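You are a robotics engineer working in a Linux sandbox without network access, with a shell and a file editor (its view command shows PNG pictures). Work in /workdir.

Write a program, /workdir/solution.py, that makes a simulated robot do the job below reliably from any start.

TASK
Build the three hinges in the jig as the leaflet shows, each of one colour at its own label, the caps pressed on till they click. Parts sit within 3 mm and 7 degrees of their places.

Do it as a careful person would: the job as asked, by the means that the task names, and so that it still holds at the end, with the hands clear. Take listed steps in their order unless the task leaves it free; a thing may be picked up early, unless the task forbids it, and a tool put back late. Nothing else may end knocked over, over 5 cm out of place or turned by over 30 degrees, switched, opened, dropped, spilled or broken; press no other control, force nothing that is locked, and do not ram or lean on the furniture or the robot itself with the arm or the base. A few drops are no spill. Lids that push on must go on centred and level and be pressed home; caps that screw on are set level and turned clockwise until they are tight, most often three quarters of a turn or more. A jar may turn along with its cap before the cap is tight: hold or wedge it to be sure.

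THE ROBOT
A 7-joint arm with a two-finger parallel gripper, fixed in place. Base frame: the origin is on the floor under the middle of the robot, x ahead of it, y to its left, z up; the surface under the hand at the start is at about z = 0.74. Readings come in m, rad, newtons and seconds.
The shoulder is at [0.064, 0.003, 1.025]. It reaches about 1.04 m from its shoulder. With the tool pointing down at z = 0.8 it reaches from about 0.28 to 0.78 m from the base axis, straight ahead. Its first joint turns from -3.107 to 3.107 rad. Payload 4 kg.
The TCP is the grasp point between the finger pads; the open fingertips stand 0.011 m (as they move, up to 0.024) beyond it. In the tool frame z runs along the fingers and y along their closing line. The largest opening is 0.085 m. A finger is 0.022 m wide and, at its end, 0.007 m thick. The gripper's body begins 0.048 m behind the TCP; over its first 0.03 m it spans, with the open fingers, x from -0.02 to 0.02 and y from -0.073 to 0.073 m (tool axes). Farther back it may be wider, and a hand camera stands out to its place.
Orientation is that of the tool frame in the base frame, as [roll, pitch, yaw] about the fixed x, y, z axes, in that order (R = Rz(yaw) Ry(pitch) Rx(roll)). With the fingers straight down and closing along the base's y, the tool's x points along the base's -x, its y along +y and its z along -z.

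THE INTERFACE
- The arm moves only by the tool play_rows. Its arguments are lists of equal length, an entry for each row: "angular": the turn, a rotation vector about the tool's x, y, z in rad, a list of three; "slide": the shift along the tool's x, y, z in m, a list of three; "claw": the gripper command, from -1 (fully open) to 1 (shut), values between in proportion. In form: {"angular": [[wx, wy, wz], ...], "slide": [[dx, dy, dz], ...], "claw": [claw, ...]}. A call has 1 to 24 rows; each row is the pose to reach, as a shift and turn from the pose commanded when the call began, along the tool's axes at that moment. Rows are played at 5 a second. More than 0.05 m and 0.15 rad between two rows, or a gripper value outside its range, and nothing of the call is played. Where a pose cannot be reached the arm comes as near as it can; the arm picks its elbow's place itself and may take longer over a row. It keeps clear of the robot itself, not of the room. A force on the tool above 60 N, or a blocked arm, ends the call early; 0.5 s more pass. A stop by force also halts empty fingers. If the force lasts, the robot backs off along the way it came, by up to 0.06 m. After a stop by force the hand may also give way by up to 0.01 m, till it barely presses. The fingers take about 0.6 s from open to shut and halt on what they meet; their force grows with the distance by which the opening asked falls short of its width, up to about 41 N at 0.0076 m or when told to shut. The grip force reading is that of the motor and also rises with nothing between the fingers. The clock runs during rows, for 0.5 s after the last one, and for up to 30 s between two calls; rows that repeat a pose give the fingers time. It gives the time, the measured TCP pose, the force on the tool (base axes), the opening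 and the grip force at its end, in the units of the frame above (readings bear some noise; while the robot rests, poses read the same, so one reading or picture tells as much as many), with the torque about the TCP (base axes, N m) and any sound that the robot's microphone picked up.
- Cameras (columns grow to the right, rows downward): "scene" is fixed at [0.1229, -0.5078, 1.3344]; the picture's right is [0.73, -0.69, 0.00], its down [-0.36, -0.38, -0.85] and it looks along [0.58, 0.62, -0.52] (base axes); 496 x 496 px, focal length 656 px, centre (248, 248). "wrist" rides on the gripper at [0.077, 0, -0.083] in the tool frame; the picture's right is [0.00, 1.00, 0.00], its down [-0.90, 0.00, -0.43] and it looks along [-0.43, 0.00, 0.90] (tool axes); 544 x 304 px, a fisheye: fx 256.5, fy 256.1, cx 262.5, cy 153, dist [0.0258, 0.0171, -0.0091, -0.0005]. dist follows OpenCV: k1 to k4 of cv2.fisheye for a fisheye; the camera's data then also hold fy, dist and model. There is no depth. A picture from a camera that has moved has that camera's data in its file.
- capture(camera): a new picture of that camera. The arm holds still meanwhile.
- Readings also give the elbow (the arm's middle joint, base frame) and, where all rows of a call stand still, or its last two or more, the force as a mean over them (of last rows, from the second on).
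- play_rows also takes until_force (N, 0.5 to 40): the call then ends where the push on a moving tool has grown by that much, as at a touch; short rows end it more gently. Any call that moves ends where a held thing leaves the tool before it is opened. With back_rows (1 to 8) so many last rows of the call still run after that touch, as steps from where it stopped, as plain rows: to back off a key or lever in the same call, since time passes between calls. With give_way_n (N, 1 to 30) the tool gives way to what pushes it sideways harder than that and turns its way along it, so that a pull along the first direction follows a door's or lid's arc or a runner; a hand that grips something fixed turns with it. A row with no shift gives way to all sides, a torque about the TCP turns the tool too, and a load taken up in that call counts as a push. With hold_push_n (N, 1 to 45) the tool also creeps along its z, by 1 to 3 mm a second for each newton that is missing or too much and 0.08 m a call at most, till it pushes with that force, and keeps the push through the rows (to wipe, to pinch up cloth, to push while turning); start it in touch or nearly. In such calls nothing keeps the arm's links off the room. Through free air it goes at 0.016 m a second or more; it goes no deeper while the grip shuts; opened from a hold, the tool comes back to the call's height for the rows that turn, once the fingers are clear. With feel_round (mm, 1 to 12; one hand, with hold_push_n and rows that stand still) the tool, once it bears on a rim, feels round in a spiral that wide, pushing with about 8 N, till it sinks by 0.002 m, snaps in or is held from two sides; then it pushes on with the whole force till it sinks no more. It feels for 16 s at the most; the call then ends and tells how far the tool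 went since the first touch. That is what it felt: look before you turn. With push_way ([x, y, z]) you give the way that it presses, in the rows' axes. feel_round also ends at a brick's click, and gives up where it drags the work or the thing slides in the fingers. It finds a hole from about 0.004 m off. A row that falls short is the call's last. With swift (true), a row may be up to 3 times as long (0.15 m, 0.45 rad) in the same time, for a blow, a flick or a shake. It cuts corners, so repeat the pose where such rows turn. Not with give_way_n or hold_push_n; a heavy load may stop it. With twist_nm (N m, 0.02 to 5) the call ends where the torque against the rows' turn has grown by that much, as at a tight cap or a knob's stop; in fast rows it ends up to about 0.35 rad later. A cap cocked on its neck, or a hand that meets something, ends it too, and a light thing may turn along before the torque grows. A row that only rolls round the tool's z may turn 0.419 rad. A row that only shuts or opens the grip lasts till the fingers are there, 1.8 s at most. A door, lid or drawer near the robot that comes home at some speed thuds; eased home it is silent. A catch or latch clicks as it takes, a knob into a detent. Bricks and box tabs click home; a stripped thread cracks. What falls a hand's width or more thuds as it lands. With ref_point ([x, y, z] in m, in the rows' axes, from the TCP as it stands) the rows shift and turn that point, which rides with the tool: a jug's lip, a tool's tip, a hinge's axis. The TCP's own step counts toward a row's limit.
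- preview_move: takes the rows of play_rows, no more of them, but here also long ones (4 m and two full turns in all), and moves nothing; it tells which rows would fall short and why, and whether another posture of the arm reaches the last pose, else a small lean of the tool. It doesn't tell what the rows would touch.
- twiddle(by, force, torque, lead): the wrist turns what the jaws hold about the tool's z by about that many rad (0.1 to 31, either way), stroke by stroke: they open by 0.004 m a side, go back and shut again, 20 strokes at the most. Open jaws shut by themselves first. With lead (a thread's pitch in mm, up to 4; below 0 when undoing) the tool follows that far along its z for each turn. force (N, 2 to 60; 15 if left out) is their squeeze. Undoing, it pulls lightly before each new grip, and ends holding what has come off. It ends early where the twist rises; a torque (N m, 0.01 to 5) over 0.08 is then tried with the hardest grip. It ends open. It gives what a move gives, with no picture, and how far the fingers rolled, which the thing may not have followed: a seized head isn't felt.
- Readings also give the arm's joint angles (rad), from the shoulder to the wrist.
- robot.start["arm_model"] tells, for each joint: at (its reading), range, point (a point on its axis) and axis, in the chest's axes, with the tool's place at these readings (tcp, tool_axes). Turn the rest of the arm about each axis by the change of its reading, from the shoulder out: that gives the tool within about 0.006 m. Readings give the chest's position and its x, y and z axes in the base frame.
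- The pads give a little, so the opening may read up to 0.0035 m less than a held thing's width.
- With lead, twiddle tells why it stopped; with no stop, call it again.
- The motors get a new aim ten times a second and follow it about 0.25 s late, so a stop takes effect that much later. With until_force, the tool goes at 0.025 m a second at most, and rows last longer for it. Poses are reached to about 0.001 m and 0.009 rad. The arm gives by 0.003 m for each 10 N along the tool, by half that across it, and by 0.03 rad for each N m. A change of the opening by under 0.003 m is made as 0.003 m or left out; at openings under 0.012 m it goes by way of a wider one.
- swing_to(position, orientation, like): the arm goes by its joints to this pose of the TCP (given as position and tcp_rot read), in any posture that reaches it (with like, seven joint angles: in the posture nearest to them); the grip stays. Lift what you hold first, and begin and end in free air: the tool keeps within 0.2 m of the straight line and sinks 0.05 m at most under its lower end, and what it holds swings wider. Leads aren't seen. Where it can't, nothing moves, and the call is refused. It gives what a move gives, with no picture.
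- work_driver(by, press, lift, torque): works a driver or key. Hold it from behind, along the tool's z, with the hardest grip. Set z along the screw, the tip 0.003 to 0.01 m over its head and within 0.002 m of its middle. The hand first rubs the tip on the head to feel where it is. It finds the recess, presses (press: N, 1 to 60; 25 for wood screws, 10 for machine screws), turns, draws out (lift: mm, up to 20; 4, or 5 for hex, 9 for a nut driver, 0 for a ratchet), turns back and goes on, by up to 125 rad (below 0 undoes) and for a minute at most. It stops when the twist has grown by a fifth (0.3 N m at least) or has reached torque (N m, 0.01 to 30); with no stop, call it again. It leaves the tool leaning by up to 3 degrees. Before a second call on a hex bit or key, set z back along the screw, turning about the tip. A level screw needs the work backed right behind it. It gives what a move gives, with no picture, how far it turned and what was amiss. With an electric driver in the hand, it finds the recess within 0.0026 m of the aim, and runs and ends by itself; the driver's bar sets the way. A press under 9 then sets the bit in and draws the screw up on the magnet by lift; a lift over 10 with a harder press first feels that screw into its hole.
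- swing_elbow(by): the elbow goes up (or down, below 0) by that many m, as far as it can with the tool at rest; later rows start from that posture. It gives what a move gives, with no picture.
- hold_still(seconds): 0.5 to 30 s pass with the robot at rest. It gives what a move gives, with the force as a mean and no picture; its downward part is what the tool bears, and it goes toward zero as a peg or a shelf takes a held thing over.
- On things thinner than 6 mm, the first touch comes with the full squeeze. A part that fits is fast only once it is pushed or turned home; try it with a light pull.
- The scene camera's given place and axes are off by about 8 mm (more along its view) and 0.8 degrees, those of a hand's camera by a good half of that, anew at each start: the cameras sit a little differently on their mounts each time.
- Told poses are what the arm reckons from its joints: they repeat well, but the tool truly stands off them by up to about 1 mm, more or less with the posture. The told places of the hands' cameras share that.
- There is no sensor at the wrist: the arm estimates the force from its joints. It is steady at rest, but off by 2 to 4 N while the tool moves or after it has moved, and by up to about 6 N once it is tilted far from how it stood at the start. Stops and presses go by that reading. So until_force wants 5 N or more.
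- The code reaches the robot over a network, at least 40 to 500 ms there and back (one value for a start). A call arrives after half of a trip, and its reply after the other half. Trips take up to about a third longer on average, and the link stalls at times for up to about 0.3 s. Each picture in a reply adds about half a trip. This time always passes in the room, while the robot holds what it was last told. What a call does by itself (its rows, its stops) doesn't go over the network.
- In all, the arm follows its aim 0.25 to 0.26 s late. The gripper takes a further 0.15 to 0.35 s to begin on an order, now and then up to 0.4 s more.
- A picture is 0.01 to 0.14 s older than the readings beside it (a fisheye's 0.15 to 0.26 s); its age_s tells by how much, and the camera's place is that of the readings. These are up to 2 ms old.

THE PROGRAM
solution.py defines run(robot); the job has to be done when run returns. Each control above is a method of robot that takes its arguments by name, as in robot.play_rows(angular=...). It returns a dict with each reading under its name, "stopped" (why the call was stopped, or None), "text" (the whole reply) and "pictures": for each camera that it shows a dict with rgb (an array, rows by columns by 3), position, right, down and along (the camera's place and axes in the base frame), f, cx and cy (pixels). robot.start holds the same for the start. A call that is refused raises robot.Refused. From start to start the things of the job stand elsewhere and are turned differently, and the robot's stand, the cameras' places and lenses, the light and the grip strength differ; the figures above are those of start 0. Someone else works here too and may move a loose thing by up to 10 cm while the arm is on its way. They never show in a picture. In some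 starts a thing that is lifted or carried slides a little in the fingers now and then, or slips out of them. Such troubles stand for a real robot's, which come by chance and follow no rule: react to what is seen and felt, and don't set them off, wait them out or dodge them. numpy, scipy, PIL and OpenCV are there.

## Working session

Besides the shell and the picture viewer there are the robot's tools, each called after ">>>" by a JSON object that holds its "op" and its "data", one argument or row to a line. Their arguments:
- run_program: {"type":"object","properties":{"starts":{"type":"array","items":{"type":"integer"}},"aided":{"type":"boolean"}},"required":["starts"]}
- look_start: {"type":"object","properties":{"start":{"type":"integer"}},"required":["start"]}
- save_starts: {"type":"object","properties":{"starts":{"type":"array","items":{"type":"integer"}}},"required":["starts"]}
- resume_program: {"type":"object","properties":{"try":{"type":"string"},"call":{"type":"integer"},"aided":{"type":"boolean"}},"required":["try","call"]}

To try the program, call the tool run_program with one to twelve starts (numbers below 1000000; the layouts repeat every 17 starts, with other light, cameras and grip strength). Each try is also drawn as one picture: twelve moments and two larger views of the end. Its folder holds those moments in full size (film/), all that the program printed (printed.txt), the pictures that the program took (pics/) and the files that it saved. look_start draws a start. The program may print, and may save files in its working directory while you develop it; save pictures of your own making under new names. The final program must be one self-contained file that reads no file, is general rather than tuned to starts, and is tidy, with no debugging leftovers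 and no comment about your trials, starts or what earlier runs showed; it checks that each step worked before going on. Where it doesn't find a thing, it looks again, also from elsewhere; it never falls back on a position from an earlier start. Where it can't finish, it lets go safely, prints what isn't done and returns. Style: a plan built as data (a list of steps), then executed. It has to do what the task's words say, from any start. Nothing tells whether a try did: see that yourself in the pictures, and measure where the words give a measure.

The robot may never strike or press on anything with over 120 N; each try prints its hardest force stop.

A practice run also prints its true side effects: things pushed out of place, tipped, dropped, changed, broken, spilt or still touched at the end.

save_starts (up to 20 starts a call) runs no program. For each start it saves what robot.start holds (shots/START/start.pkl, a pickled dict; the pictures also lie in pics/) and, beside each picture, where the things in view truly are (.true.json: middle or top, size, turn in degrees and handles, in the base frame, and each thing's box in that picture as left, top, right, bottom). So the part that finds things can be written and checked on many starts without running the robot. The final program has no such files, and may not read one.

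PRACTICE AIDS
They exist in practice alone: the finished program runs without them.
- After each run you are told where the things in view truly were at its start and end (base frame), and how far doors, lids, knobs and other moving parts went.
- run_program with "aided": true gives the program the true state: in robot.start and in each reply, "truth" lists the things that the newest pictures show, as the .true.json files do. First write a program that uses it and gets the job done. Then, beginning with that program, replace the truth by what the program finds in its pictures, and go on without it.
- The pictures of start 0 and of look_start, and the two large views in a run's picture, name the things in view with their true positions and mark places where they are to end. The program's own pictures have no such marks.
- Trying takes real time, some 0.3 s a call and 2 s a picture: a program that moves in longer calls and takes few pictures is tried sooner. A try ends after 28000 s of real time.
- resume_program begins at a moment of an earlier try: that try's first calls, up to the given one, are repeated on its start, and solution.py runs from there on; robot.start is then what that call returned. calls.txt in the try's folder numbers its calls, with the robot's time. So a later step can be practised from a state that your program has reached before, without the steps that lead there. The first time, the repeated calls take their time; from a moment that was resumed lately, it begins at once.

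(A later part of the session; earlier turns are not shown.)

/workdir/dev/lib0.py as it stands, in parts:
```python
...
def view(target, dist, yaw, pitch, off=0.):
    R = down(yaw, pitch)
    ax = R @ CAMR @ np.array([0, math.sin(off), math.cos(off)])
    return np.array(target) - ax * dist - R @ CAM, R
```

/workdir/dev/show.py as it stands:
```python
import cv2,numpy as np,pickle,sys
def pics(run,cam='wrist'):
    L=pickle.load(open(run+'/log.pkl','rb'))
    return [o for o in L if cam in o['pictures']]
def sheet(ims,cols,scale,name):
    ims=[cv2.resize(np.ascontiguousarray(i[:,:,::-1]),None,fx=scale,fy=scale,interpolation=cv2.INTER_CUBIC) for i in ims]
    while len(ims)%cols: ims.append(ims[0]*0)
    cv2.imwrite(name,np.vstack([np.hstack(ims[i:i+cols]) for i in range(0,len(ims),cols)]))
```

View /workdir/tmp/a.png

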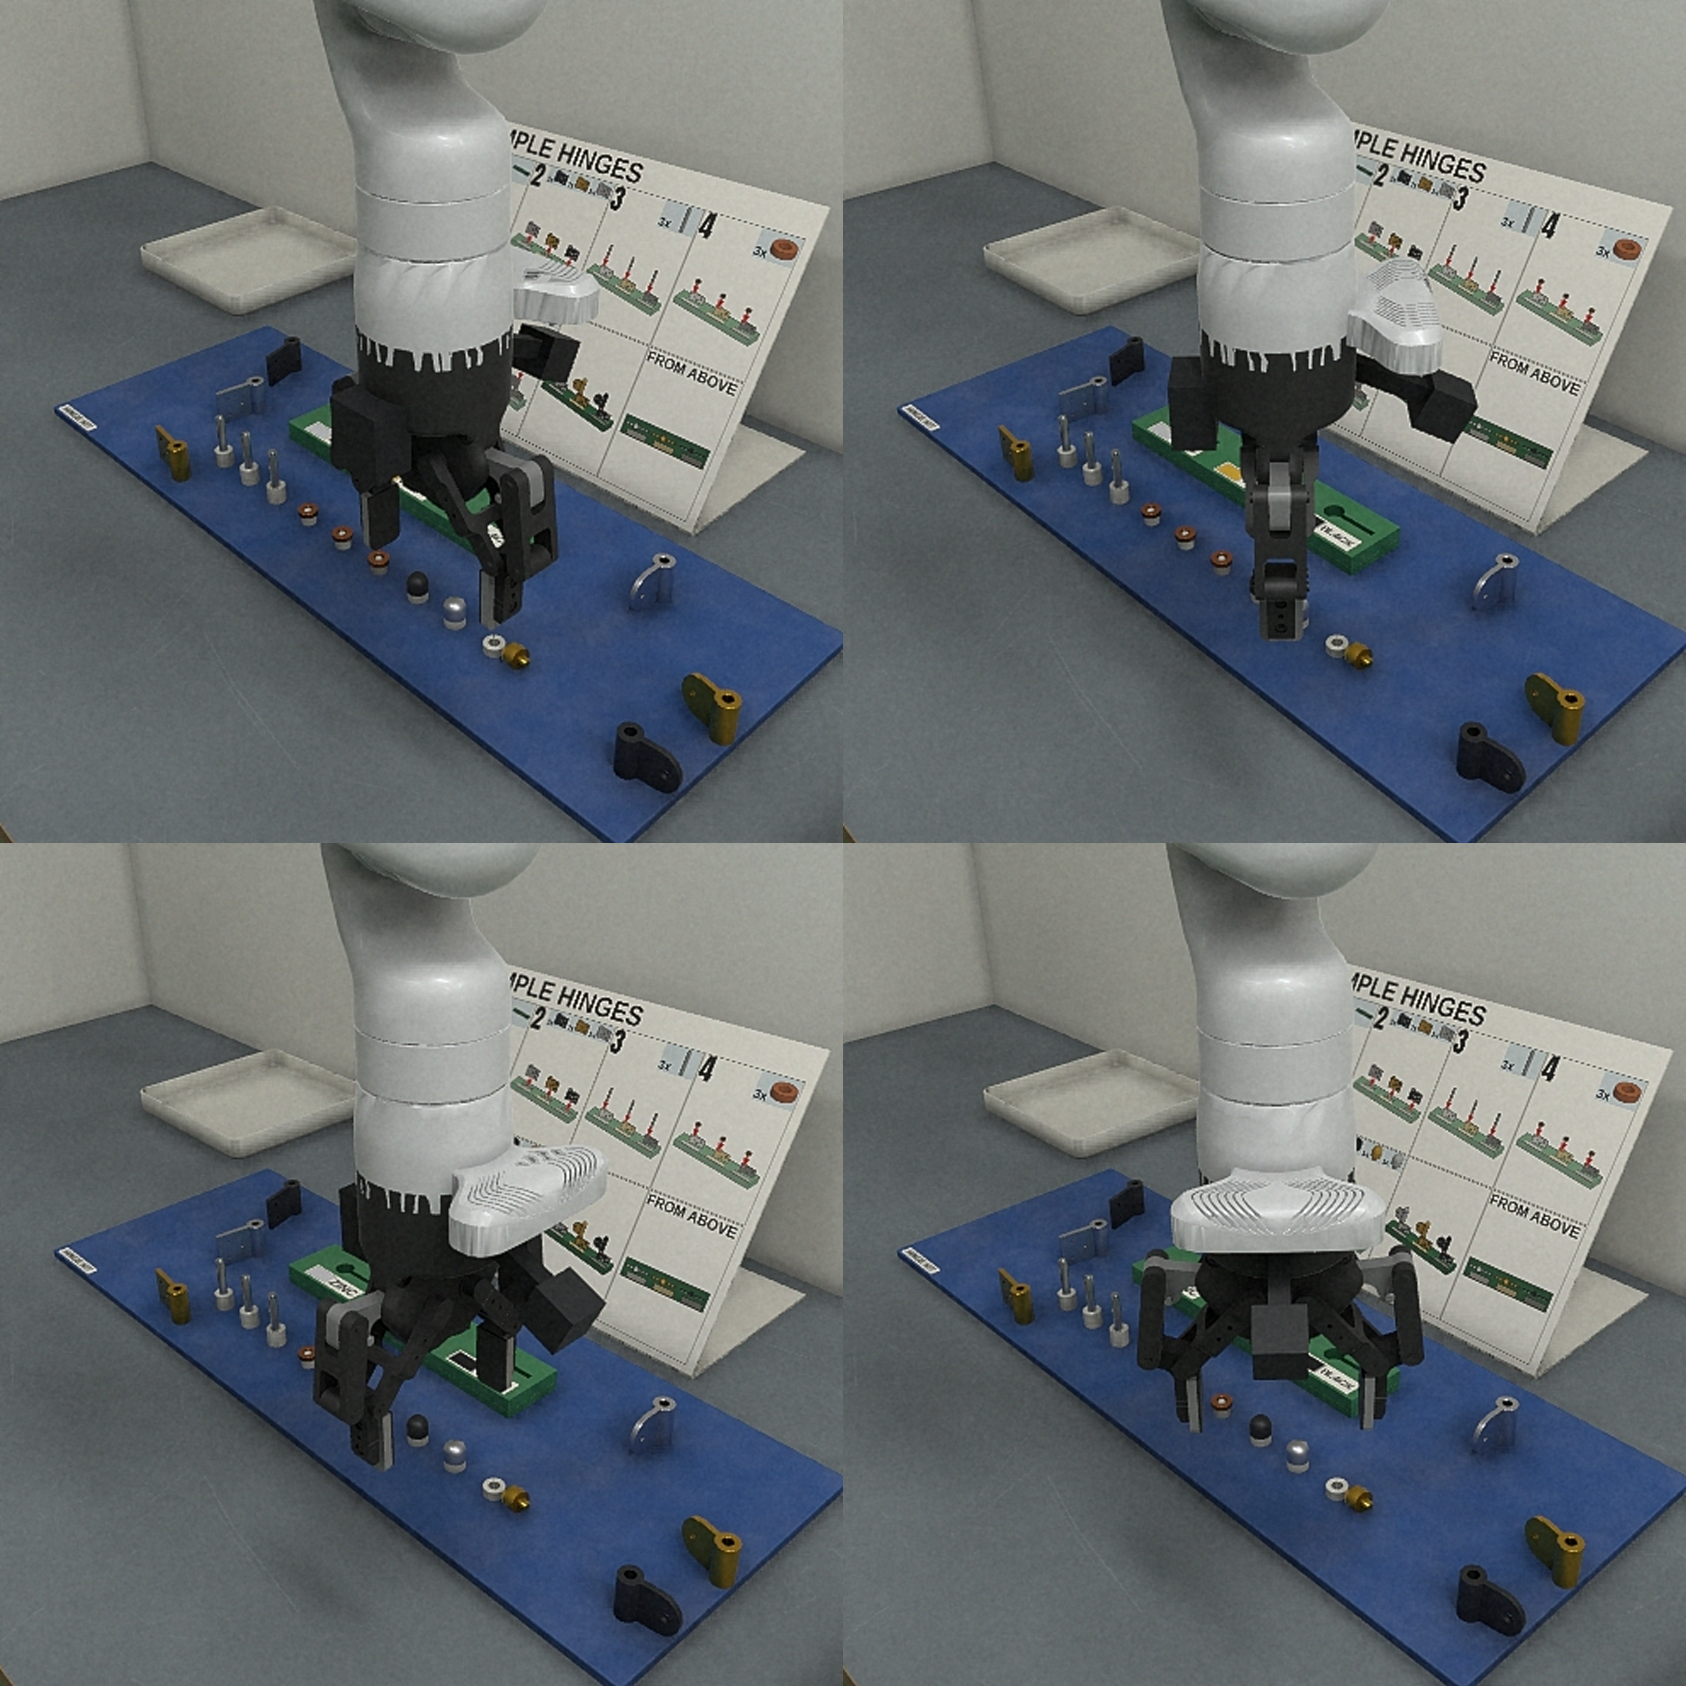

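View /workdir/tmp/b.png

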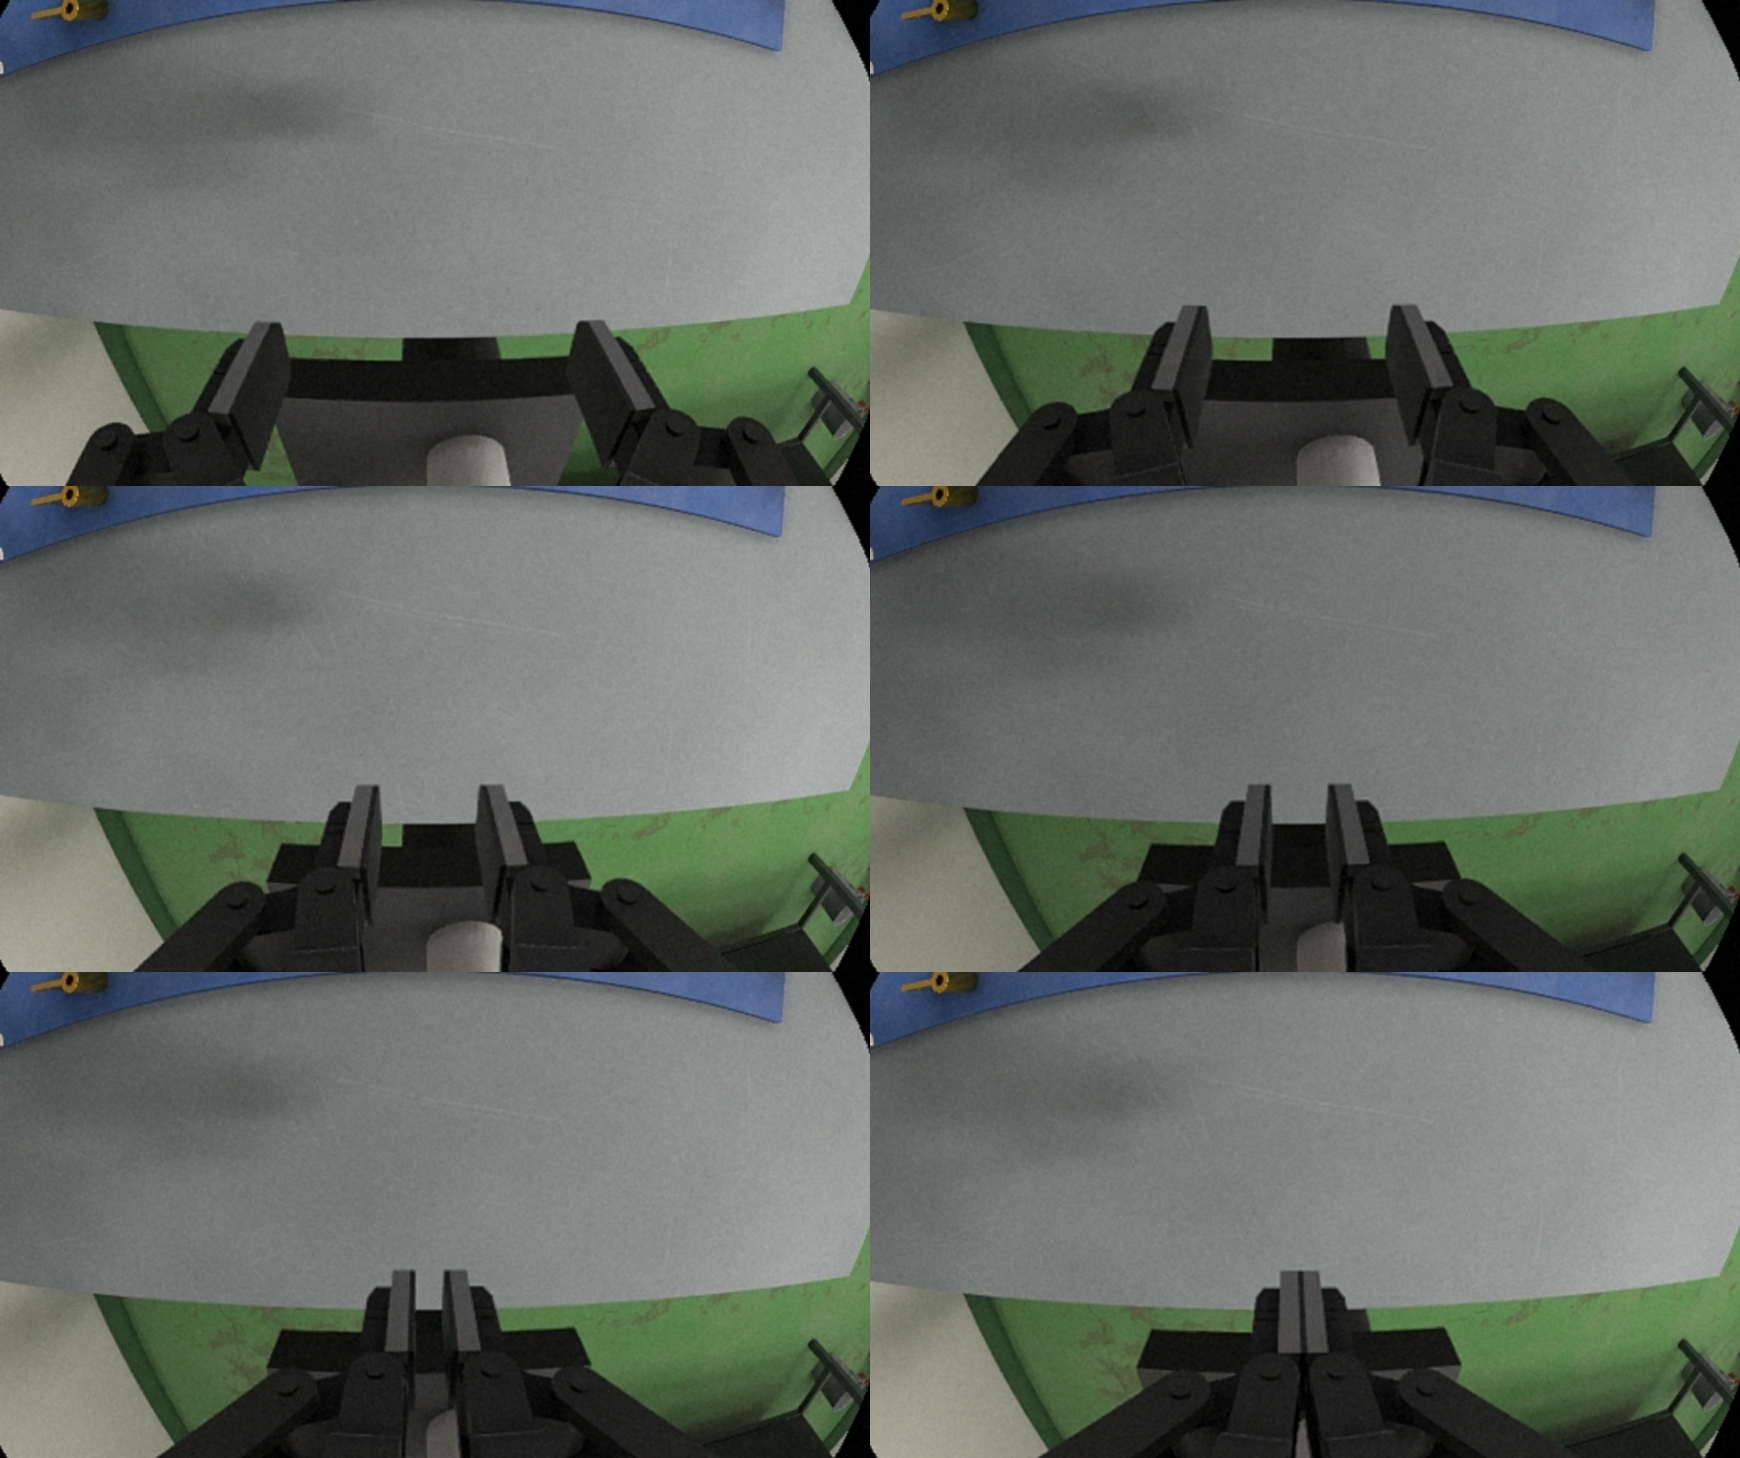

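View /workdir/tmp/c.png

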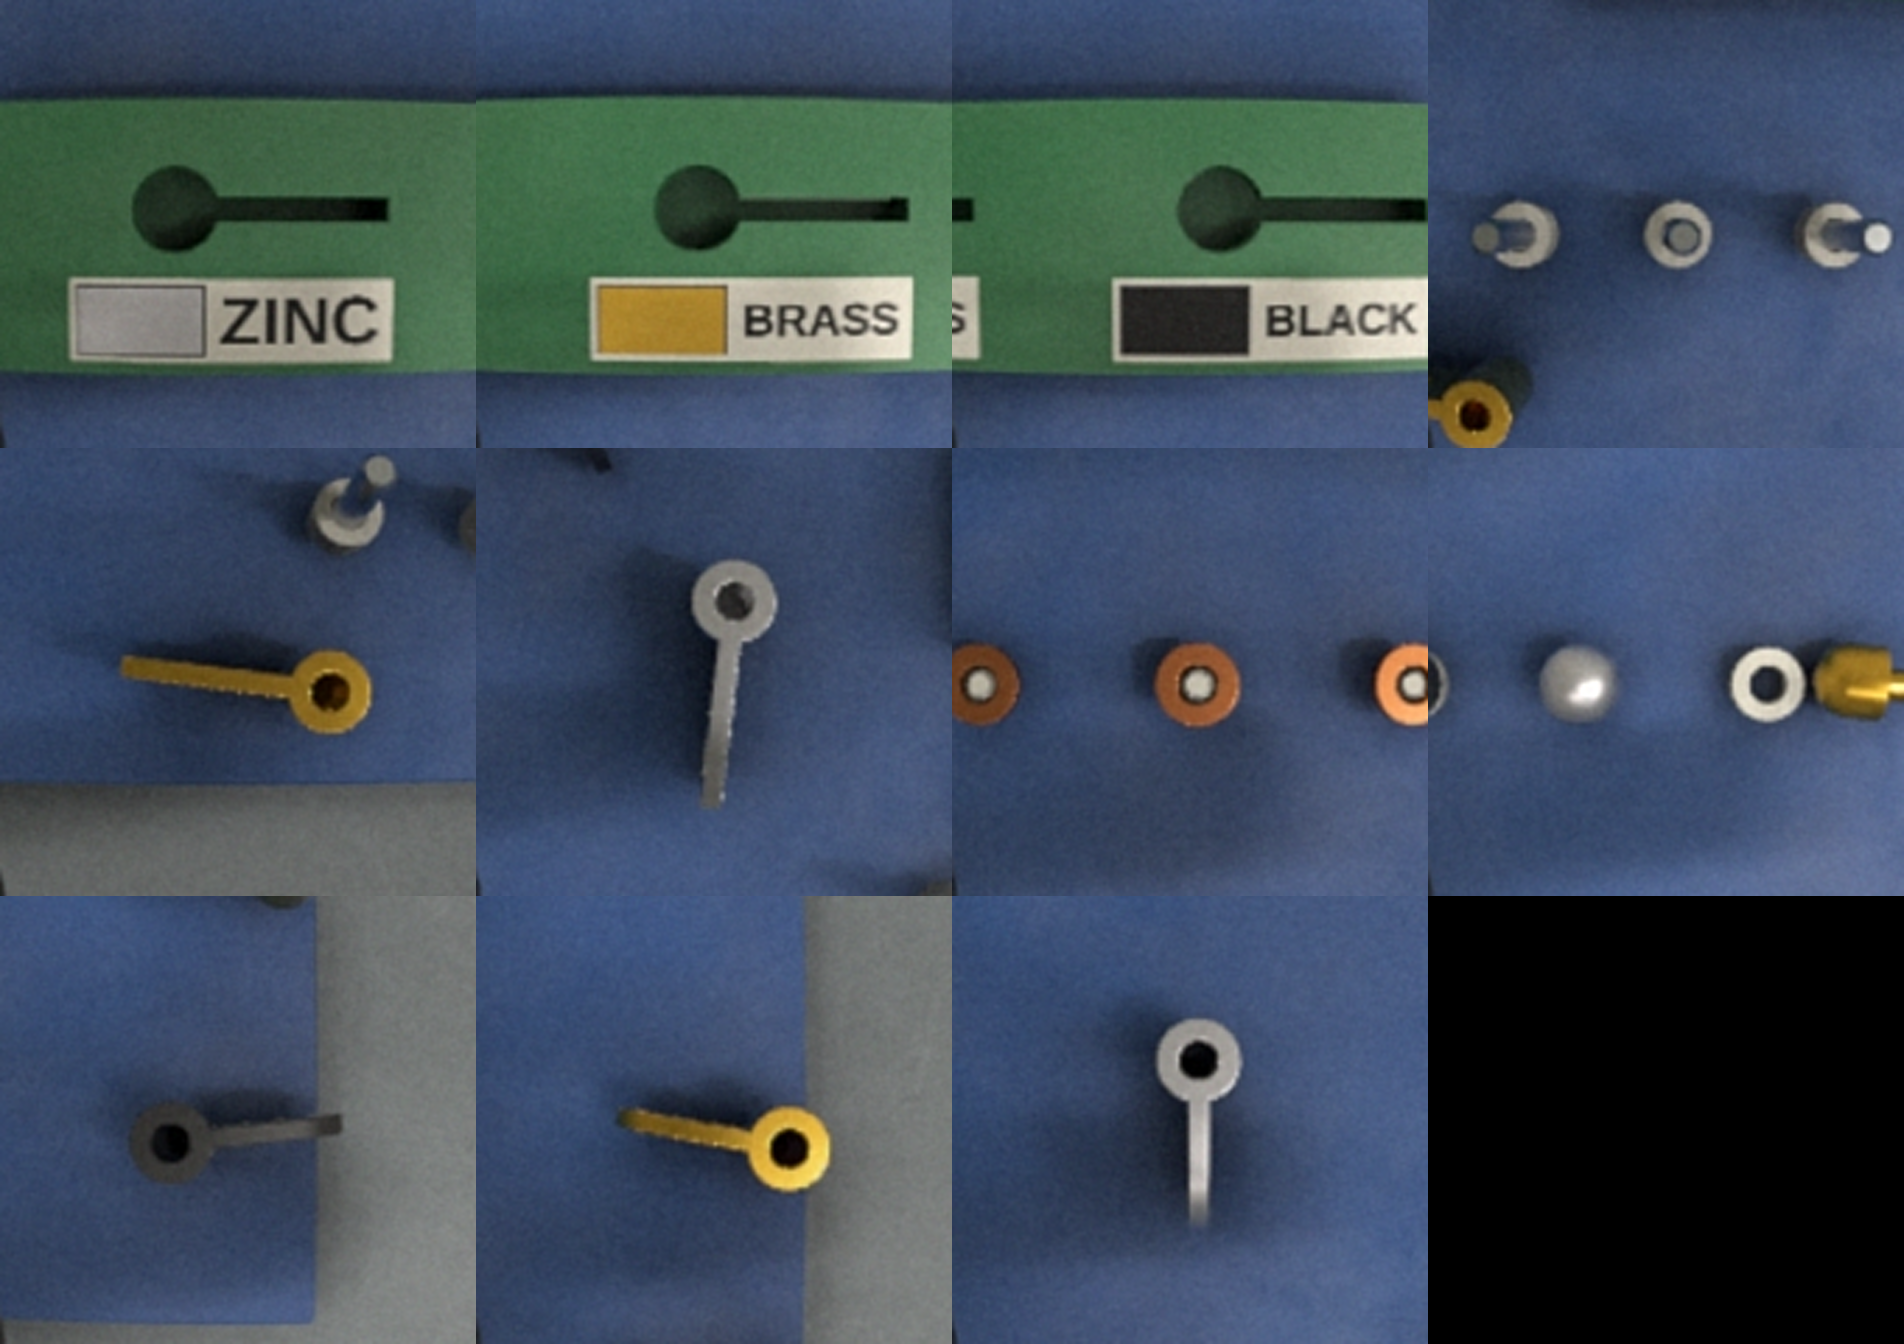

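```bash
cd /workdir; cat > dev/g2.py <<'E'
import pickle,numpy as np,sys
from scipy.spatial.transform import Rotation as Rot
np.set_printoptions(suppress=True,precision=4,linewidth=150)
for i in range(17):
    d=pickle.load(open(f'shots/{i}/start.pkl','rb'));c=d['pictures']['wrist']
    R=Rot.from_euler('xyz',d['tcp_rot']).as_matrix()
    print(i,R.T@(c['position']-d['position']),R.T@c['along'],R.T@c['right'],c['f'],c['fy'],c['cx'],c['cy'],c['dist'], d['pictures']['scene']['f'])
L=pickle.load(open('runs/004_start0/log.pkl','rb'))
A=[];B=[]
for d in L:
    if 'wrist' in d['pictures'] and 'tcp_rot' in d:
        c=d['pictures']['wrist'];R=Rot.from_euler('xyz',d['tcp_rot']).as_matrix()
        A.append(R.T@(c['position']-d['position']));B.append(R.T@c['along'])
print(L[0].keys(), L[0]['pictures']['wrist'].keys())
if A: print(np.mean(A,0),np.std(A,0),np.mean(B,0),np.std(B,0))
E
python3 dev/g2.py
```

```text
0 [ 0.0767 -0.0004 -0.0832] [-0.4298 -0.0002  0.9029] [-0.0018  1.     -0.0007] 256.5 256.1 262.5 153.0 [ 0.0258  0.0171 -0.0091 -0.0005] 656.4
1 [ 0.0773  0.0001 -0.0832] [-0.4282  0.0006  0.9037] [-0.0007  1.     -0.001 ] 256.5 256.1 262.5 153.0 [ 0.0258  0.0171 -0.0091 -0.0005] 518.0
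2 [ 0.0773 -0.0004 -0.0834] [-0.4291 -0.0029  0.9032] [-0.0024  1.      0.0021] 256.5 256.1 262.5 153.0 [ 0.0258  0.0171 -0.0091 -0.0005] 681.4
3 [ 0.0772 -0.0005 -0.0835] [-0.4299  0.      0.9028] [0.0004 1.     0.0002] 256.5 256.1 262.5 153.0 [ 0.0258  0.0171 -0.0091 -0.0005] 611.8
4 [ 0.0773  0.     -0.0832] [-0.4302  0.0015  0.9027] [ 0.0005  1.     -0.0014] 256.5 256.1 262.5 153.0 [ 0.0258  0.0171 -0.0091 -0.0005] 597.5
5 [ 0.077  -0.0003 -0.0834] [-0.4308 -0.0003  0.9024] [0.0002 1.     0.0005] 256.5 256.1 262.5 153.0 [ 0.0258  0.0171 -0.0091 -0.0005] 681.4
6 [ 0.0769 -0.0003 -0.0834] [-0.4301 -0.0005  0.9028] [-0.0021  1.     -0.0004] 256.5 256.1 262.5 153.0 [ 0.0258  0.0171 -0.0091 -0.0005] 664.9
7 [ 0.0766  0.0005 -0.0835] [-0.4291 -0.0012  0.9033] [-0.0014  1.      0.0007] 256.5 256.1 262.5 153.0 [ 0.0258  0.0171 -0.0091 -0.0005] 568.1
8 [ 0.077  -0.0005 -0.0832] [-0.4315 -0.0003  0.9022] [-0.0017  1.     -0.0005] 256.5 256.1 262.5 153.0 [ 0.0258  0.0171 -0.0091 -0.0005] 614.3
9 [ 0.0771  0.0003 -0.0834] [-0.4296  0.0008  0.9031] [-0.0003  1.     -0.0011] 256.5 256.1 262.5 153.0 [ 0.0258  0.0171 -0.0091 -0.0005] 511.0
10 [ 0.0772 -0.0002 -0.0834] [-0.4292 -0.      0.9033] [-0.0013  1.     -0.0006] 256.5 256.1 262.5 153.0 [ 0.0258  0.0171 -0.0091 -0.0005] 611.8
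11 [ 0.0764  0.0003 -0.0831] [-0.4302 -0.0004  0.9028] [-0.      1.      0.0005] 256.5 256.1 262.5 153.0 [ 0.0258  0.0171 -0.0091 -0.0005] 619.9
12 [ 0.0767  0.0003 -0.0834] [-0.4309  0.0011  0.9025] [-0.0006  1.     -0.0015] 256.5 256.1 262.5 153.0 [ 0.0258  0.0171 -0.0091 -0.0005] 681.4
13 [ 0.0763  0.0001 -0.0835] [-0.4288 -0.0004  0.9035] [-0.0009  1.      0.    ] 256.5 256.1 262.5 153.0 [ 0.0258  0.0171 -0.0091 -0.0005] 475.9
14 [ 0.0771  0.0006 -0.0833] [-0.4306 -0.002   0.9025] [-0.0011  1.      0.0017] 256.5 256.1 262.5 153.0 [ 0.0258  0.0171 -0.0091 -0.0005] 577.6
15 [ 0.0772 -0.0006 -0.0836] [-0.4301 -0.0007  0.9029] [-0.0003  1.      0.0006] 256.5 256.1 262.5 153.0 [ 0.0258  0.0171 -0.0091 -0.0005] 566.2
16 [ 0.0772  0.0005 -0.0832] [-0.4311 -0.0008  0.9023] [0.0006 1.     0.0011] 256.5 256.1 262.5 153.0 [ 0.0258  0.0171 -0.0091 -0.0005] 559.9
dict_keys(['stopped', 'text', 'taken', 'truth', 'pictures']) dict_keys(['position', 'right', 'down', 'along', 'f', 'cx', 'cy', 'fy', 'dist', 'model', 'age_s', 'rgb'])
```

```bash
cd /workdir; cat > dev/g3.py <<'E'
import pickle,numpy as np,sys,re
sys.path.insert(0,'dev')
from lib0 import *
from show import *
np.set_printoptions(suppress=True,precision=4,linewidth=150)
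W=pics('runs/004_start0')
lines=[l for l in open('runs/004_start0/printed.txt') if ' err ' in l]
def parse(l):
    m=re.findall(r'\[([^\]]*)\]',l); return [np.array([float(x) for x in k.replace(',',' ').split()]) for k in m]
poses=[view([.62,.11,.76],.19,math.radians(y),math.radians(p)) for y,p in [(y,-10) for y in [180,120,60,20,100,180,240,300,340,260,180]]+[(180,-40),(180,15)]]
poses+=[view(t,.155,math.pi,math.radians(-25)) for t in [[.69,.22,.772],[.69,.13,.772],[.69,.04,.772],[.59,.25,.80],[.548,.316,.786],[.654,.352,.786],[.59,.11,.764],[.59,-.05,.77],[.573,-.23,.786],[.645,-.226,.786],[.717,-.12,.786]]]
for (p,R),l,o in zip(poses,lines[8:],W[7:]):
    e=parse(l); c=o['pictures']['wrist']
    pm=p+e[0]*1e-3; Rm=Rot.from_rotvec(e[1]*1e-3).as_matrix()@R
    Rc=np.array([c['right'],c['down'],c['along']]).T
    Rt=Rc@CAMR.T
    print(Rm.T@(c['position']-pm), Rt.T@(c['position']-pm), Rm.T@c['along'],Rm.T@c['right'])
for o in W[1:7]: c=o['pictures']['wrist']; print(c['position'],c['along'])
E
python3 dev/g3.py
```

```text
[ 0.0766  0.0004 -0.0835] [ 0.0766  0.0001 -0.0836] [-0.4307 -0.0029  0.9026] [-0.002   1.      0.0022]
[ 0.0771  0.0005 -0.0831] [ 0.0769  0.0003 -0.0833] [-0.432  -0.0018  0.9019] [-0.0025  1.      0.0008]
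[ 0.0771 -0.0005 -0.0834] [ 0.077  -0.0005 -0.0836] [-0.4315  0.0012  0.9021] [-0.0015  1.0001 -0.0021]
[ 0.0769 -0.0002 -0.0832] [ 0.0769 -0.0002 -0.0833] [-0.4304  0.0004  0.9027] [-0.0012  1.     -0.001 ]
[ 0.0774 -0.0002 -0.0831] [ 0.0772 -0.0002 -0.0833] [-0.4319  0.0003  0.9019] [-0.0019  1.0001 -0.0012]
[ 0.077   0.0002 -0.0831] [ 0.0769 -0.0002 -0.0831] [-0.4302 -0.0028  0.9027] [-0.0037  1.      0.0014]
[ 0.0765  0.0006 -0.083 ] [ 0.0766  0.0004 -0.083 ] [-0.4287 -0.0012  0.9034] [-0.0028  1.      0.0001]
[ 0.0764  0.     -0.0837] [ 0.0767 -0.     -0.0835] [-0.4275  0.0003  0.904 ] [-0.0021  1.     -0.0014]
[ 0.0764 -0.0004 -0.0836] [ 0.0766 -0.0004 -0.0835] [-0.4283  0.0006  0.9037] [-0.0026  1.     -0.0018]
[ 0.0765  0.0002 -0.0828] [ 0.0766 -0.     -0.0827] [-0.4287 -0.0021  0.9034] [-0.0016  1.      0.0016]
[ 0.077   0.0002 -0.0834] [ 0.0769  0.0001 -0.0835] [-0.4306 -0.0009  0.9026] [-0.0014  1.      0.0004]
[ 0.0772  0.0004 -0.083 ] [ 0.077   0.0002 -0.0831] [-0.4319 -0.0012  0.902 ] [-0.0028  1.     -0.    ]
[ 0.077   0.0003 -0.0831] [ 0.077  -0.     -0.0832] [-0.4307 -0.0034  0.9025] [-0.0014  1.      0.0031]
[ 0.0774  0.0002 -0.0834] [ 0.0773 -0.     -0.0835] [-0.4311 -0.0017  0.9024] [-0.0022  1.      0.0009]
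[ 0.0771  0.0005 -0.0834] [ 0.077   0.0002 -0.0835] [-0.4314 -0.0022  0.9022] [-0.0021  1.      0.0015]
[ 0.0772  0.0003 -0.0835] [ 0.077   0.     -0.0836] [-0.4315 -0.0021  0.9022] [-0.0024  1.      0.0013]
[ 0.0771  0.0006 -0.0833] [ 0.077   0.0003 -0.0834] [-0.4308 -0.002   0.9025] [-0.0033  1.      0.0007]
[ 0.077   0.0004 -0.0832] [ 0.0769  0.0003 -0.0833] [-0.4313 -0.001   0.9023] [-0.0018  1.      0.0004]
[ 0.0769  0.0002 -0.0832] [ 0.0768  0.     -0.0834] [-0.4313 -0.0014  0.9023] [-0.0018  1.      0.0007]
[ 0.0771  0.0003 -0.0834] [ 0.0771  0.0001 -0.0835] [-0.4308 -0.0013  0.9025] [-0.0021  1.      0.0005]
[ 0.0774  0.0006 -0.0836] [ 0.0774  0.0004 -0.0837] [-0.431  -0.0018  0.9024] [-0.0017  1.      0.0012]
[ 0.0771  0.0005 -0.0839] [ 0.0771  0.0003 -0.0839] [-0.4299 -0.0012  0.9029] [-0.0031  1.     -0.    ]
[ 0.0769  0.0002 -0.0834] [ 0.0768 -0.0002 -0.0835] [-0.431  -0.0027  0.9024] [-0.0038  1.      0.0011]
[ 0.0771  0.0005 -0.0835] [ 0.077   0.0001 -0.0836] [-0.4309 -0.0029  0.9025] [-0.0029  1.      0.0019]
[0.4768 0.0489 1.0334] [-0.4312  0.0037 -0.9023]
[0.4768 0.0489 1.0333] [-0.4312  0.0037 -0.9023]
[0.4768 0.0489 1.0333] [-0.4313  0.0037 -0.9023]
[0.4768 0.0489 1.0333] [-0.4313  0.0037 -0.9023]
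[0.4768 0.0489 1.0333] [-0.4313  0.0037 -0.9023]
[0.4768 0.0489 1.0333] [-0.4313  0.0037 -0.9023]
```

```bash
cd /workdir; cat > dev/meas.py <<'E'
"""offline: measure dimensions and mount error by bundle adjustment"""
import numpy as np, cv2, math, pickle
from scipy.spatial.transform import Rotation as Rot
from scipy.optimize import least_squares
np.set_printoptions(suppress=True,precision=3,linewidth=170)
def pose(R=np.eye(3),p=(0,0,0)):
    T=np.eye(4);T[:3,:3]=R;T[:3,3]=p;return T
def twist(x): return pose(Rot.from_rotvec(x[3:6]).as_matrix(),x[:3])
def ap(T,P): return P@T[:3,:3].T+T[:3,3]
inv=np.linalg.inv
def flat(x,y,z,yaw): return pose(Rot.from_euler('z',yaw).as_matrix(),(x,y,z))
class View:
    def __init__(s,pic):
        s.pic=pic; s.img=cv2.GaussianBlur(pic['rgb'].astype(np.float32),(0,0),.6)
        R=np.array([pic['right'],pic['down'],pic['along']]).T
        s.told=pose(Rot.from_matrix(R).as_matrix(),pic['position'])
    def px(s,C):
        c=s.pic
        if 'dist' not in c: return np.stack([c['cx']+c['f']*C[...,0]/C[...,2],c['cy']+c['f']*C[...,1]/C[...,2]],-1)
        r=np.hypot(C[...,0],C[...,1])+1e-12;t=np.arctan2(r,C[...,2]);k=c['dist'];q=t*t
        d=t*(1+q*(k[0]+q*(k[1]+q*(k[2]+q*k[3]))))/r
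        return np.stack([c['cx']+c['f']*d*C[...,0],c['cy']+c['fy']*d*C[...,1]],-1)
def circle(r,z,n=32,c=(0,0)):
    a=np.arange(n)*2*np.pi/n+.05
    return np.c_[c[0]+r*np.cos(a),c[1]+r*np.sin(a),np.full(n,z)],np.c_[-np.sin(a),np.cos(a),0*a]
def seg(a,b,n):
    a=np.array(a,float);b=np.array(b,float);t=(np.arange(n)+.5)/n
    return a+(b-a)*t[:,None],np.tile((b-a)/np.linalg.norm(b-a),(n,1))
def sil(r,z0,z1,e,n):
    d=max(math.hypot(e[0],e[1]),r*1.001);a=math.atan2(e[1],e[0]);b=math.acos(r/d)
    return [seg([r*math.cos(a+k*b),r*math.sin(a+k*b),z0],[r*math.cos(a+k*b),r*math.sin(a+k*b),z1],n) for k in(-1,1)]
def dome(r,z,e,n=32):
    v=e-[0,0,z];d=np.linalg.norm(v);v=v/d;a=np.cross(v,[0,0,1.]);a/=np.linalg.norm(a);b=np.cross(v,a)
    t=np.arange(n)[:,None]*2*np.pi/n
    return [0,0,z]+v*r*r/d+r*math.sqrt(1-r*r/d/d)*(a*np.cos(t)+b*np.sin(t)),-a*np.sin(t)+b*np.cos(t)
def cyl(P,r,z0,z1): return np.maximum(np.hypot(P[...,0],P[...,1])-r,np.maximum(z0-P[...,2],P[...,2]-z1))
def box(P,lo,hi): return np.maximum(np.array(lo)-P,P-np.array(hi)).max(-1)
def cat(L): return np.vstack([l[0] for l in L]),np.vstack([l[1] for l in L])
def rect(x0,x1,y0,y1,z,nx,ny): return [seg([x0,y0,z],[x1,y0,z],nx),seg([x0,y1,z],[x1,y1,z],nx),seg([x0,y0,z],[x0,y1,z],ny),seg([x1,y0,z],[x1,y1,z],ny)]
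# all in mm
D=dict(sR=8.8,sh=4.2,sH=36,st=2,sL=45,rR=8.6,rh=4.2,rH=36,rt=2,rL=40.3,pR=3.8,pH=53,pT=3.2,hR=8,hH=16,wR=8.8,wh=4.3,w0=9,w1=14,cR=8.8,cS=3.8,c0=6,c1=14.2,
 jL=150,jW=30,jH=22,kR=9.3,kw=2.6,kL=46,kx=-14,ky=6,kp=94,lx0=-23,lx1=46,ly0=-33,ly1=-15,oR=8,oh=4.3,oH=7,nR=6)
def model(kind,d,e):
    if kind=='square':
        L=[circle(d['sR'],d['sH']),circle(d['sR'],0),circle(d['sh'],d['sH'],16)]+sil(d['sR'],0,d['sH'],e,12)
        for y in(-d['st'],d['st']):
            L+=[seg([11,y,z],[44,y,z],14) if 0 else seg([11,y,z],[d['sL']-1,y,z],14) for z in(0,d['sH'])]+[seg([d['sL'],y,0],[d['sL'],y,d['sH']],12)]
        L+=[seg([d['sL'],-1.2,z],[d['sL'],1.2,z],2) for z in(0,d['sH'])]
        f=lambda P:np.minimum(cyl(P,d['sR'],0,d['sH']),box(P,[0,-d['st'],0],[d['sL'],d['st'],d['sH']]))
    if kind=='round':
        H=d['rH'];c=d['rL']-H/2
        L=[circle(d['rR'],H),circle(d['rR'],0),circle(d['rh'],H,16)]+sil(d['rR'],0,H,e,12)
        a=np.linspace(-1.5,1.5,20)
        for y in(-d['rt'],d['rt']):
            L+=[seg([11,y,z],[c,y,z],5) for z in(0,H)]+[(np.c_[c+H/2*np.cos(a),0*a+y,H/2+H/2*np.sin(a)],np.c_[-np.sin(a),0*a,np.cos(a)])]
        f=lambda P:np.minimum(cyl(P,d['rR'],0,H),np.maximum(np.maximum(abs(P[...,1])-d['rt'],-P[...,0]),np.hypot(np.maximum(P[...,0]-c,0),P[...,2]-H/2)-H/2))
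    if kind=='pin':
        L=[circle(d['pT'],d['pH'],14),circle(d['hR'],d['hH']),circle(d['hR'],0)]+sil(d['pR'],d['hH'],d['pH']-2,e,12)+sil(d['hR'],0,d['hH'],e,6)
        f=lambda P:np.minimum(cyl(P,d['pT'],0,d['pH']),np.minimum(cyl(P,d['pR'],0,d['pH']-2),cyl(P,d['hR'],0,d['hH'])))
    if kind=='washer':
        L=[circle(d['wR'],d['w1']),circle(d['wR'],d['w0']),circle(d['wh'],d['w1'],16),circle(d['nR'],0)]+sil(d['nR'],0,d['w0'],e,3)
        f=lambda P:np.minimum(cyl(P,d['wR'],d['w0'],d['w1']),cyl(P,d['nR'],0,d['w0']))
    if kind=='holder':
        L=[circle(d['oR'],d['oH']),circle(d['oR'],0),circle(d['oh'],d['oH'],16)]
        f=lambda P:cyl(P,d['oR'],0,d['oH'])
    if kind=='cap':
        L=[circle(d['cR'],d['c0']),dome(d['cR'],d['c1'],e),circle(d['cS'],0,14)]+sil(d['cR'],d['c0'],d['c1'],e,4)+sil(d['cS'],1,d['c0'],e,3)
        f=lambda P:np.minimum(np.minimum(cyl(P,d['cR'],d['c0'],d['c1']),cyl(P,d['cS'],0,d['c0'])),np.maximum(np.linalg.norm(P-[0,0,d['c1']],axis=-1)-d['cR'],d['c1']-P[...,2]))
    if kind=='jig':
        H=d['jH'];L=rect(-d['jL'],d['jL'],-d['jW'],d['jW'],H,60,14)+rect(-d['jL'],d['jL'],-d['jW'],d['jW'],0,30,7)
        for k in(-1,0,1):
            x=d['kx']+k*d['kp'];y=d['ky']
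            P,T=circle(d['kR'],H,28,(x,y));L+=[(P[2:-2],T[2:-2])]
            L+=[seg([x+11,y+s*d['kw'],H],[x+d['kL']-1,y+s*d['kw'],H],12) for s in(-1,1)]+[seg([x+d['kL'],y-1.5,H],[x+d['kL'],y+1.5,H],2)]
            L+=rect(x+d['lx0'],x+d['lx1'],y+d['ly0'],y+d['ly1'],H,16,5)
        f=lambda P:box(P,[-d['jL'],-d['jW'],0],[d['jL'],d['jW'],H])
    return *cat(L),f
STEP=np.array([.8,1.6,3,5,8,11,14,17,20,24,28,32,36,40,45,50])
def visible(P,f,e):
    v=e-P;v/=np.linalg.norm(v,axis=1)[:,None]
    return (f(P[:,None]+v[:,None]*STEP[:,None])+.03*STEP).min(1)>-.03
def fingers(uv): # rough, open hand
    u,v=uv[...,0],uv[...,1];a=abs(u-270)
    return (v>196)&(a>80)&(a<125+(v-196)*1.3)
def search(v,uv,n,k):
    s=np.arange(-k-1,k+1.01,.5);t=np.c_[-n[:,1],n[:,0]]
    G=uv[:,None,None]+n[:,None,None]*s[:,None]+t[:,None,None]*np.array([-1,0,1.])[:,None,None]
    G=G.reshape(len(uv),-1,2).astype(np.float32)
    I=cv2.remap(v.img,G[...,0],G[...,1],cv2.INTER_CUBIC).reshape(len(uv),3,len(s),3).mean(1)
    g=np.linalg.norm(I[:,2:]-I[:,:-2],axis=-1);s=s[1:-1]
    pk=(g[:,1:-1]>=g[:,2:])&(g[:,1:-1]>g[:,:-2])
    sc=np.where(pk,np.sqrt(g[:,1:-1])*np.exp(-.5*(s[1:-1]/(.7*k))**2),0);i=sc.argmax(1)+1;r=np.arange(len(uv))
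    a,b,c=g[r,i-1],g[r,i],g[r,i+1]
    return s[i]+.25*(a-c)/np.minimum(a-2*b+c,-1e-6)*(sc.max(1)>0),b*(sc.max(1)>0)
def bundle(views,things,D,free,ks=(6,4,2.5,2,1.5),mount=None,pv=None,sig=(1e-4,1e-4),maxd=330):
    """things: [kind,T(mm),free mask]"""
    mount=np.zeros(6) if mount is None else mount; pv=np.zeros((len(views),6)) if pv is None else pv
    S=np.array([1,1,1,1e-3,1e-3,1e-3])
    def cam(i,mount,pv):
        T=views[i].told.copy();T[:3,3]*=1e3
        return T@twist(mount*S)@twist(pv[i]*S)
    def pr(i,j,mount,pv,D,dj):
        M=inv(cam(i,mount,pv))@things[j][1]@twist(dj*S);e=inv(M)[:3,3]
        P,T,f=model(things[j][0],D,e)
        return M,P,T,f,e
    for k in ks:
        rows=[];N=6+6*len(views)+6*len(things)+len(free);H=np.zeros((N,N));g=np.zeros(N);res=[];dbg=[]
        for i,v in enumerate(views):
            for j,t in enumerate(things):
                M,P,T,f,e=pr(i,j,mount,pv,D,np.zeros(6))
                if np.linalg.norm(e)>maxd: continue
                uv=v.px(ap(M,P));d=v.px(ap(M,P+T*.2))-uv;l=np.linalg.norm(d,axis=1);n=np.c_[-d[:,1],d[:,0]]/l[:,None]
                ok=visible(P,f,e)&~fingers(uv)&(uv[:,0]>30)&(uv[:,0]<510)&(uv[:,1]>6)&(uv[:,1]<298)&(l>.05)
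                if t[0]=='cap': ok[32:64]&=P[32:64,2]>D['c1']
                if ok.sum()<8: continue
                uv=uv[ok];n=n[ok];r,st=search(v,uv,n,k)
                w=st**2/(st**2+8**2)/(1+(r/(.3*k))**2)**2/.3**2*.3
                idx=[];J=[]
                def col(mount,pv,D,dj):
                    M,P,_,_,_=pr(i,j,mount,pv,D,dj);return ((v.px(ap(M,P[ok]))-uv)*n).sum(1)/.01
                for a in range(6):
                    E=np.eye(6)[a]*.01;c=col(mount+E,pv,D,np.zeros(6));J+=[c,c];idx+=[a,6+6*i+a]
                    if t[2][a]: J.append(col(mount,pv,D,E));idx.append(6+6*len(views)+6*j+a)
                for a,nm in enumerate(free):
                    if nm[0] in {'square':'s','round':'r','pin':'ph','washer':'wn','cap':'c','holder':'o','jig':'jkl'}[t[0]]:
                        J.append(col(mount,pv,{**D,nm:D[nm]+.01},np.zeros(6)));idx.append(N-len(free)+a)
                J=np.array(J).T;H[np.ix_(idx,idx)]+=J.T@(J*w[:,None]);g[idx]+=J.T@(w*r);res+=list(r[st>8]);dbg.append((i,uv,n,r,st))
        pw=np.tile([1/sig[0]**2]*3+[1/sig[1]**2]*3,len(views));a=np.arange(6,6+6*len(views));H[a,a]+=pw;g[a]-=pw*pv.ravel()
        H+=np.eye(N)*1e-3;a=np.arange(N-len(free),N);H[a,a]+=.3
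        x=np.linalg.solve(H,g);mount=mount+x[:6];pv=pv+x[6:6+6*len(views)].reshape(-1,6)
        for j,t in enumerate(things): t[1]=t[1]@twist(x[6+6*len(views)+6*j:][:6]*S)
        for a,nm in enumerate(free): D[nm]+=x[N-len(free)+a]
        print(k,'med res %.3f'%np.median(np.abs(res)),len(res),mount)
    return mount,pv,dbg
def overlay(views,dbg,i,sc=3):
    im=cv2.resize(views[i].pic['rgb'],None,fx=sc,fy=sc,interpolation=cv2.INTER_CUBIC).copy()
    for k,uv,n,r,st in dbg:
        if k==i:
            for p,s in zip(uv,st): cv2.circle(im,tuple(np.round((p+.5)*sc-.5).astype(int)),1,(255,0,0) if s>8 else (0,255,255),-1)
    return im
E
cat > dev/m1.py <<'E'
import sys;sys.path.insert(0,'dev')
from meas import *
from show import *
W=pics('runs/004_start0')[7:]+pics('runs/003_start0')[10:]
views=[View(o['pictures']['wrist']) for o in W]
A=[1]*6;F=[1,1,1,0,0,0];Y=[1,1,1,0,0,1]
jig=['jig',flat(690,130,750,-np.pi/2),A]
th=[['washer',flat(590,y,750,0),F] for y in(62,110,158)]
m,pv,dbg=bundle(views[:13],th,D,[],ks=(9,9,6,4,3,2))
for t in th: print(t[1][:3,3])
m,pv,dbg=bundle(views[:16],th+[jig],D,[],ks=(.6,),mount=m)
sheet([overlay(views,dbg,i) for i in (0,14)],1,1,'tmp/a.png')
E
python3 dev/m1.py
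```

```text
9 med res 2.208 2813 [-4.609  1.568 -9.392  9.982 19.525 -1.015]
9 med res 1.750 2821 [ -7.794   2.762 -13.184  16.843  31.249  -5.508]
6 med res 1.211 2817 [ -7.305   3.165 -10.352  19.835  27.598   5.273]
4 med res 0.908 2811 [-6.091  2.767 -7.152 18.436 21.287 13.155]
3 med res 0.680 2808 [-5.212  2.505 -4.496 17.277 16.627 16.055]
2 med res 0.553 2787 [-4.816  2.117 -2.281 15.195 14.436 14.514]
[588.084  60.542 749.232]
[588.669 109.882 749.511]
[589.294 159.02  749.14 ]
0.6 med res 0.331 3219 [-4.764  2.153 -2.274 15.349 14.149 14.399]
```

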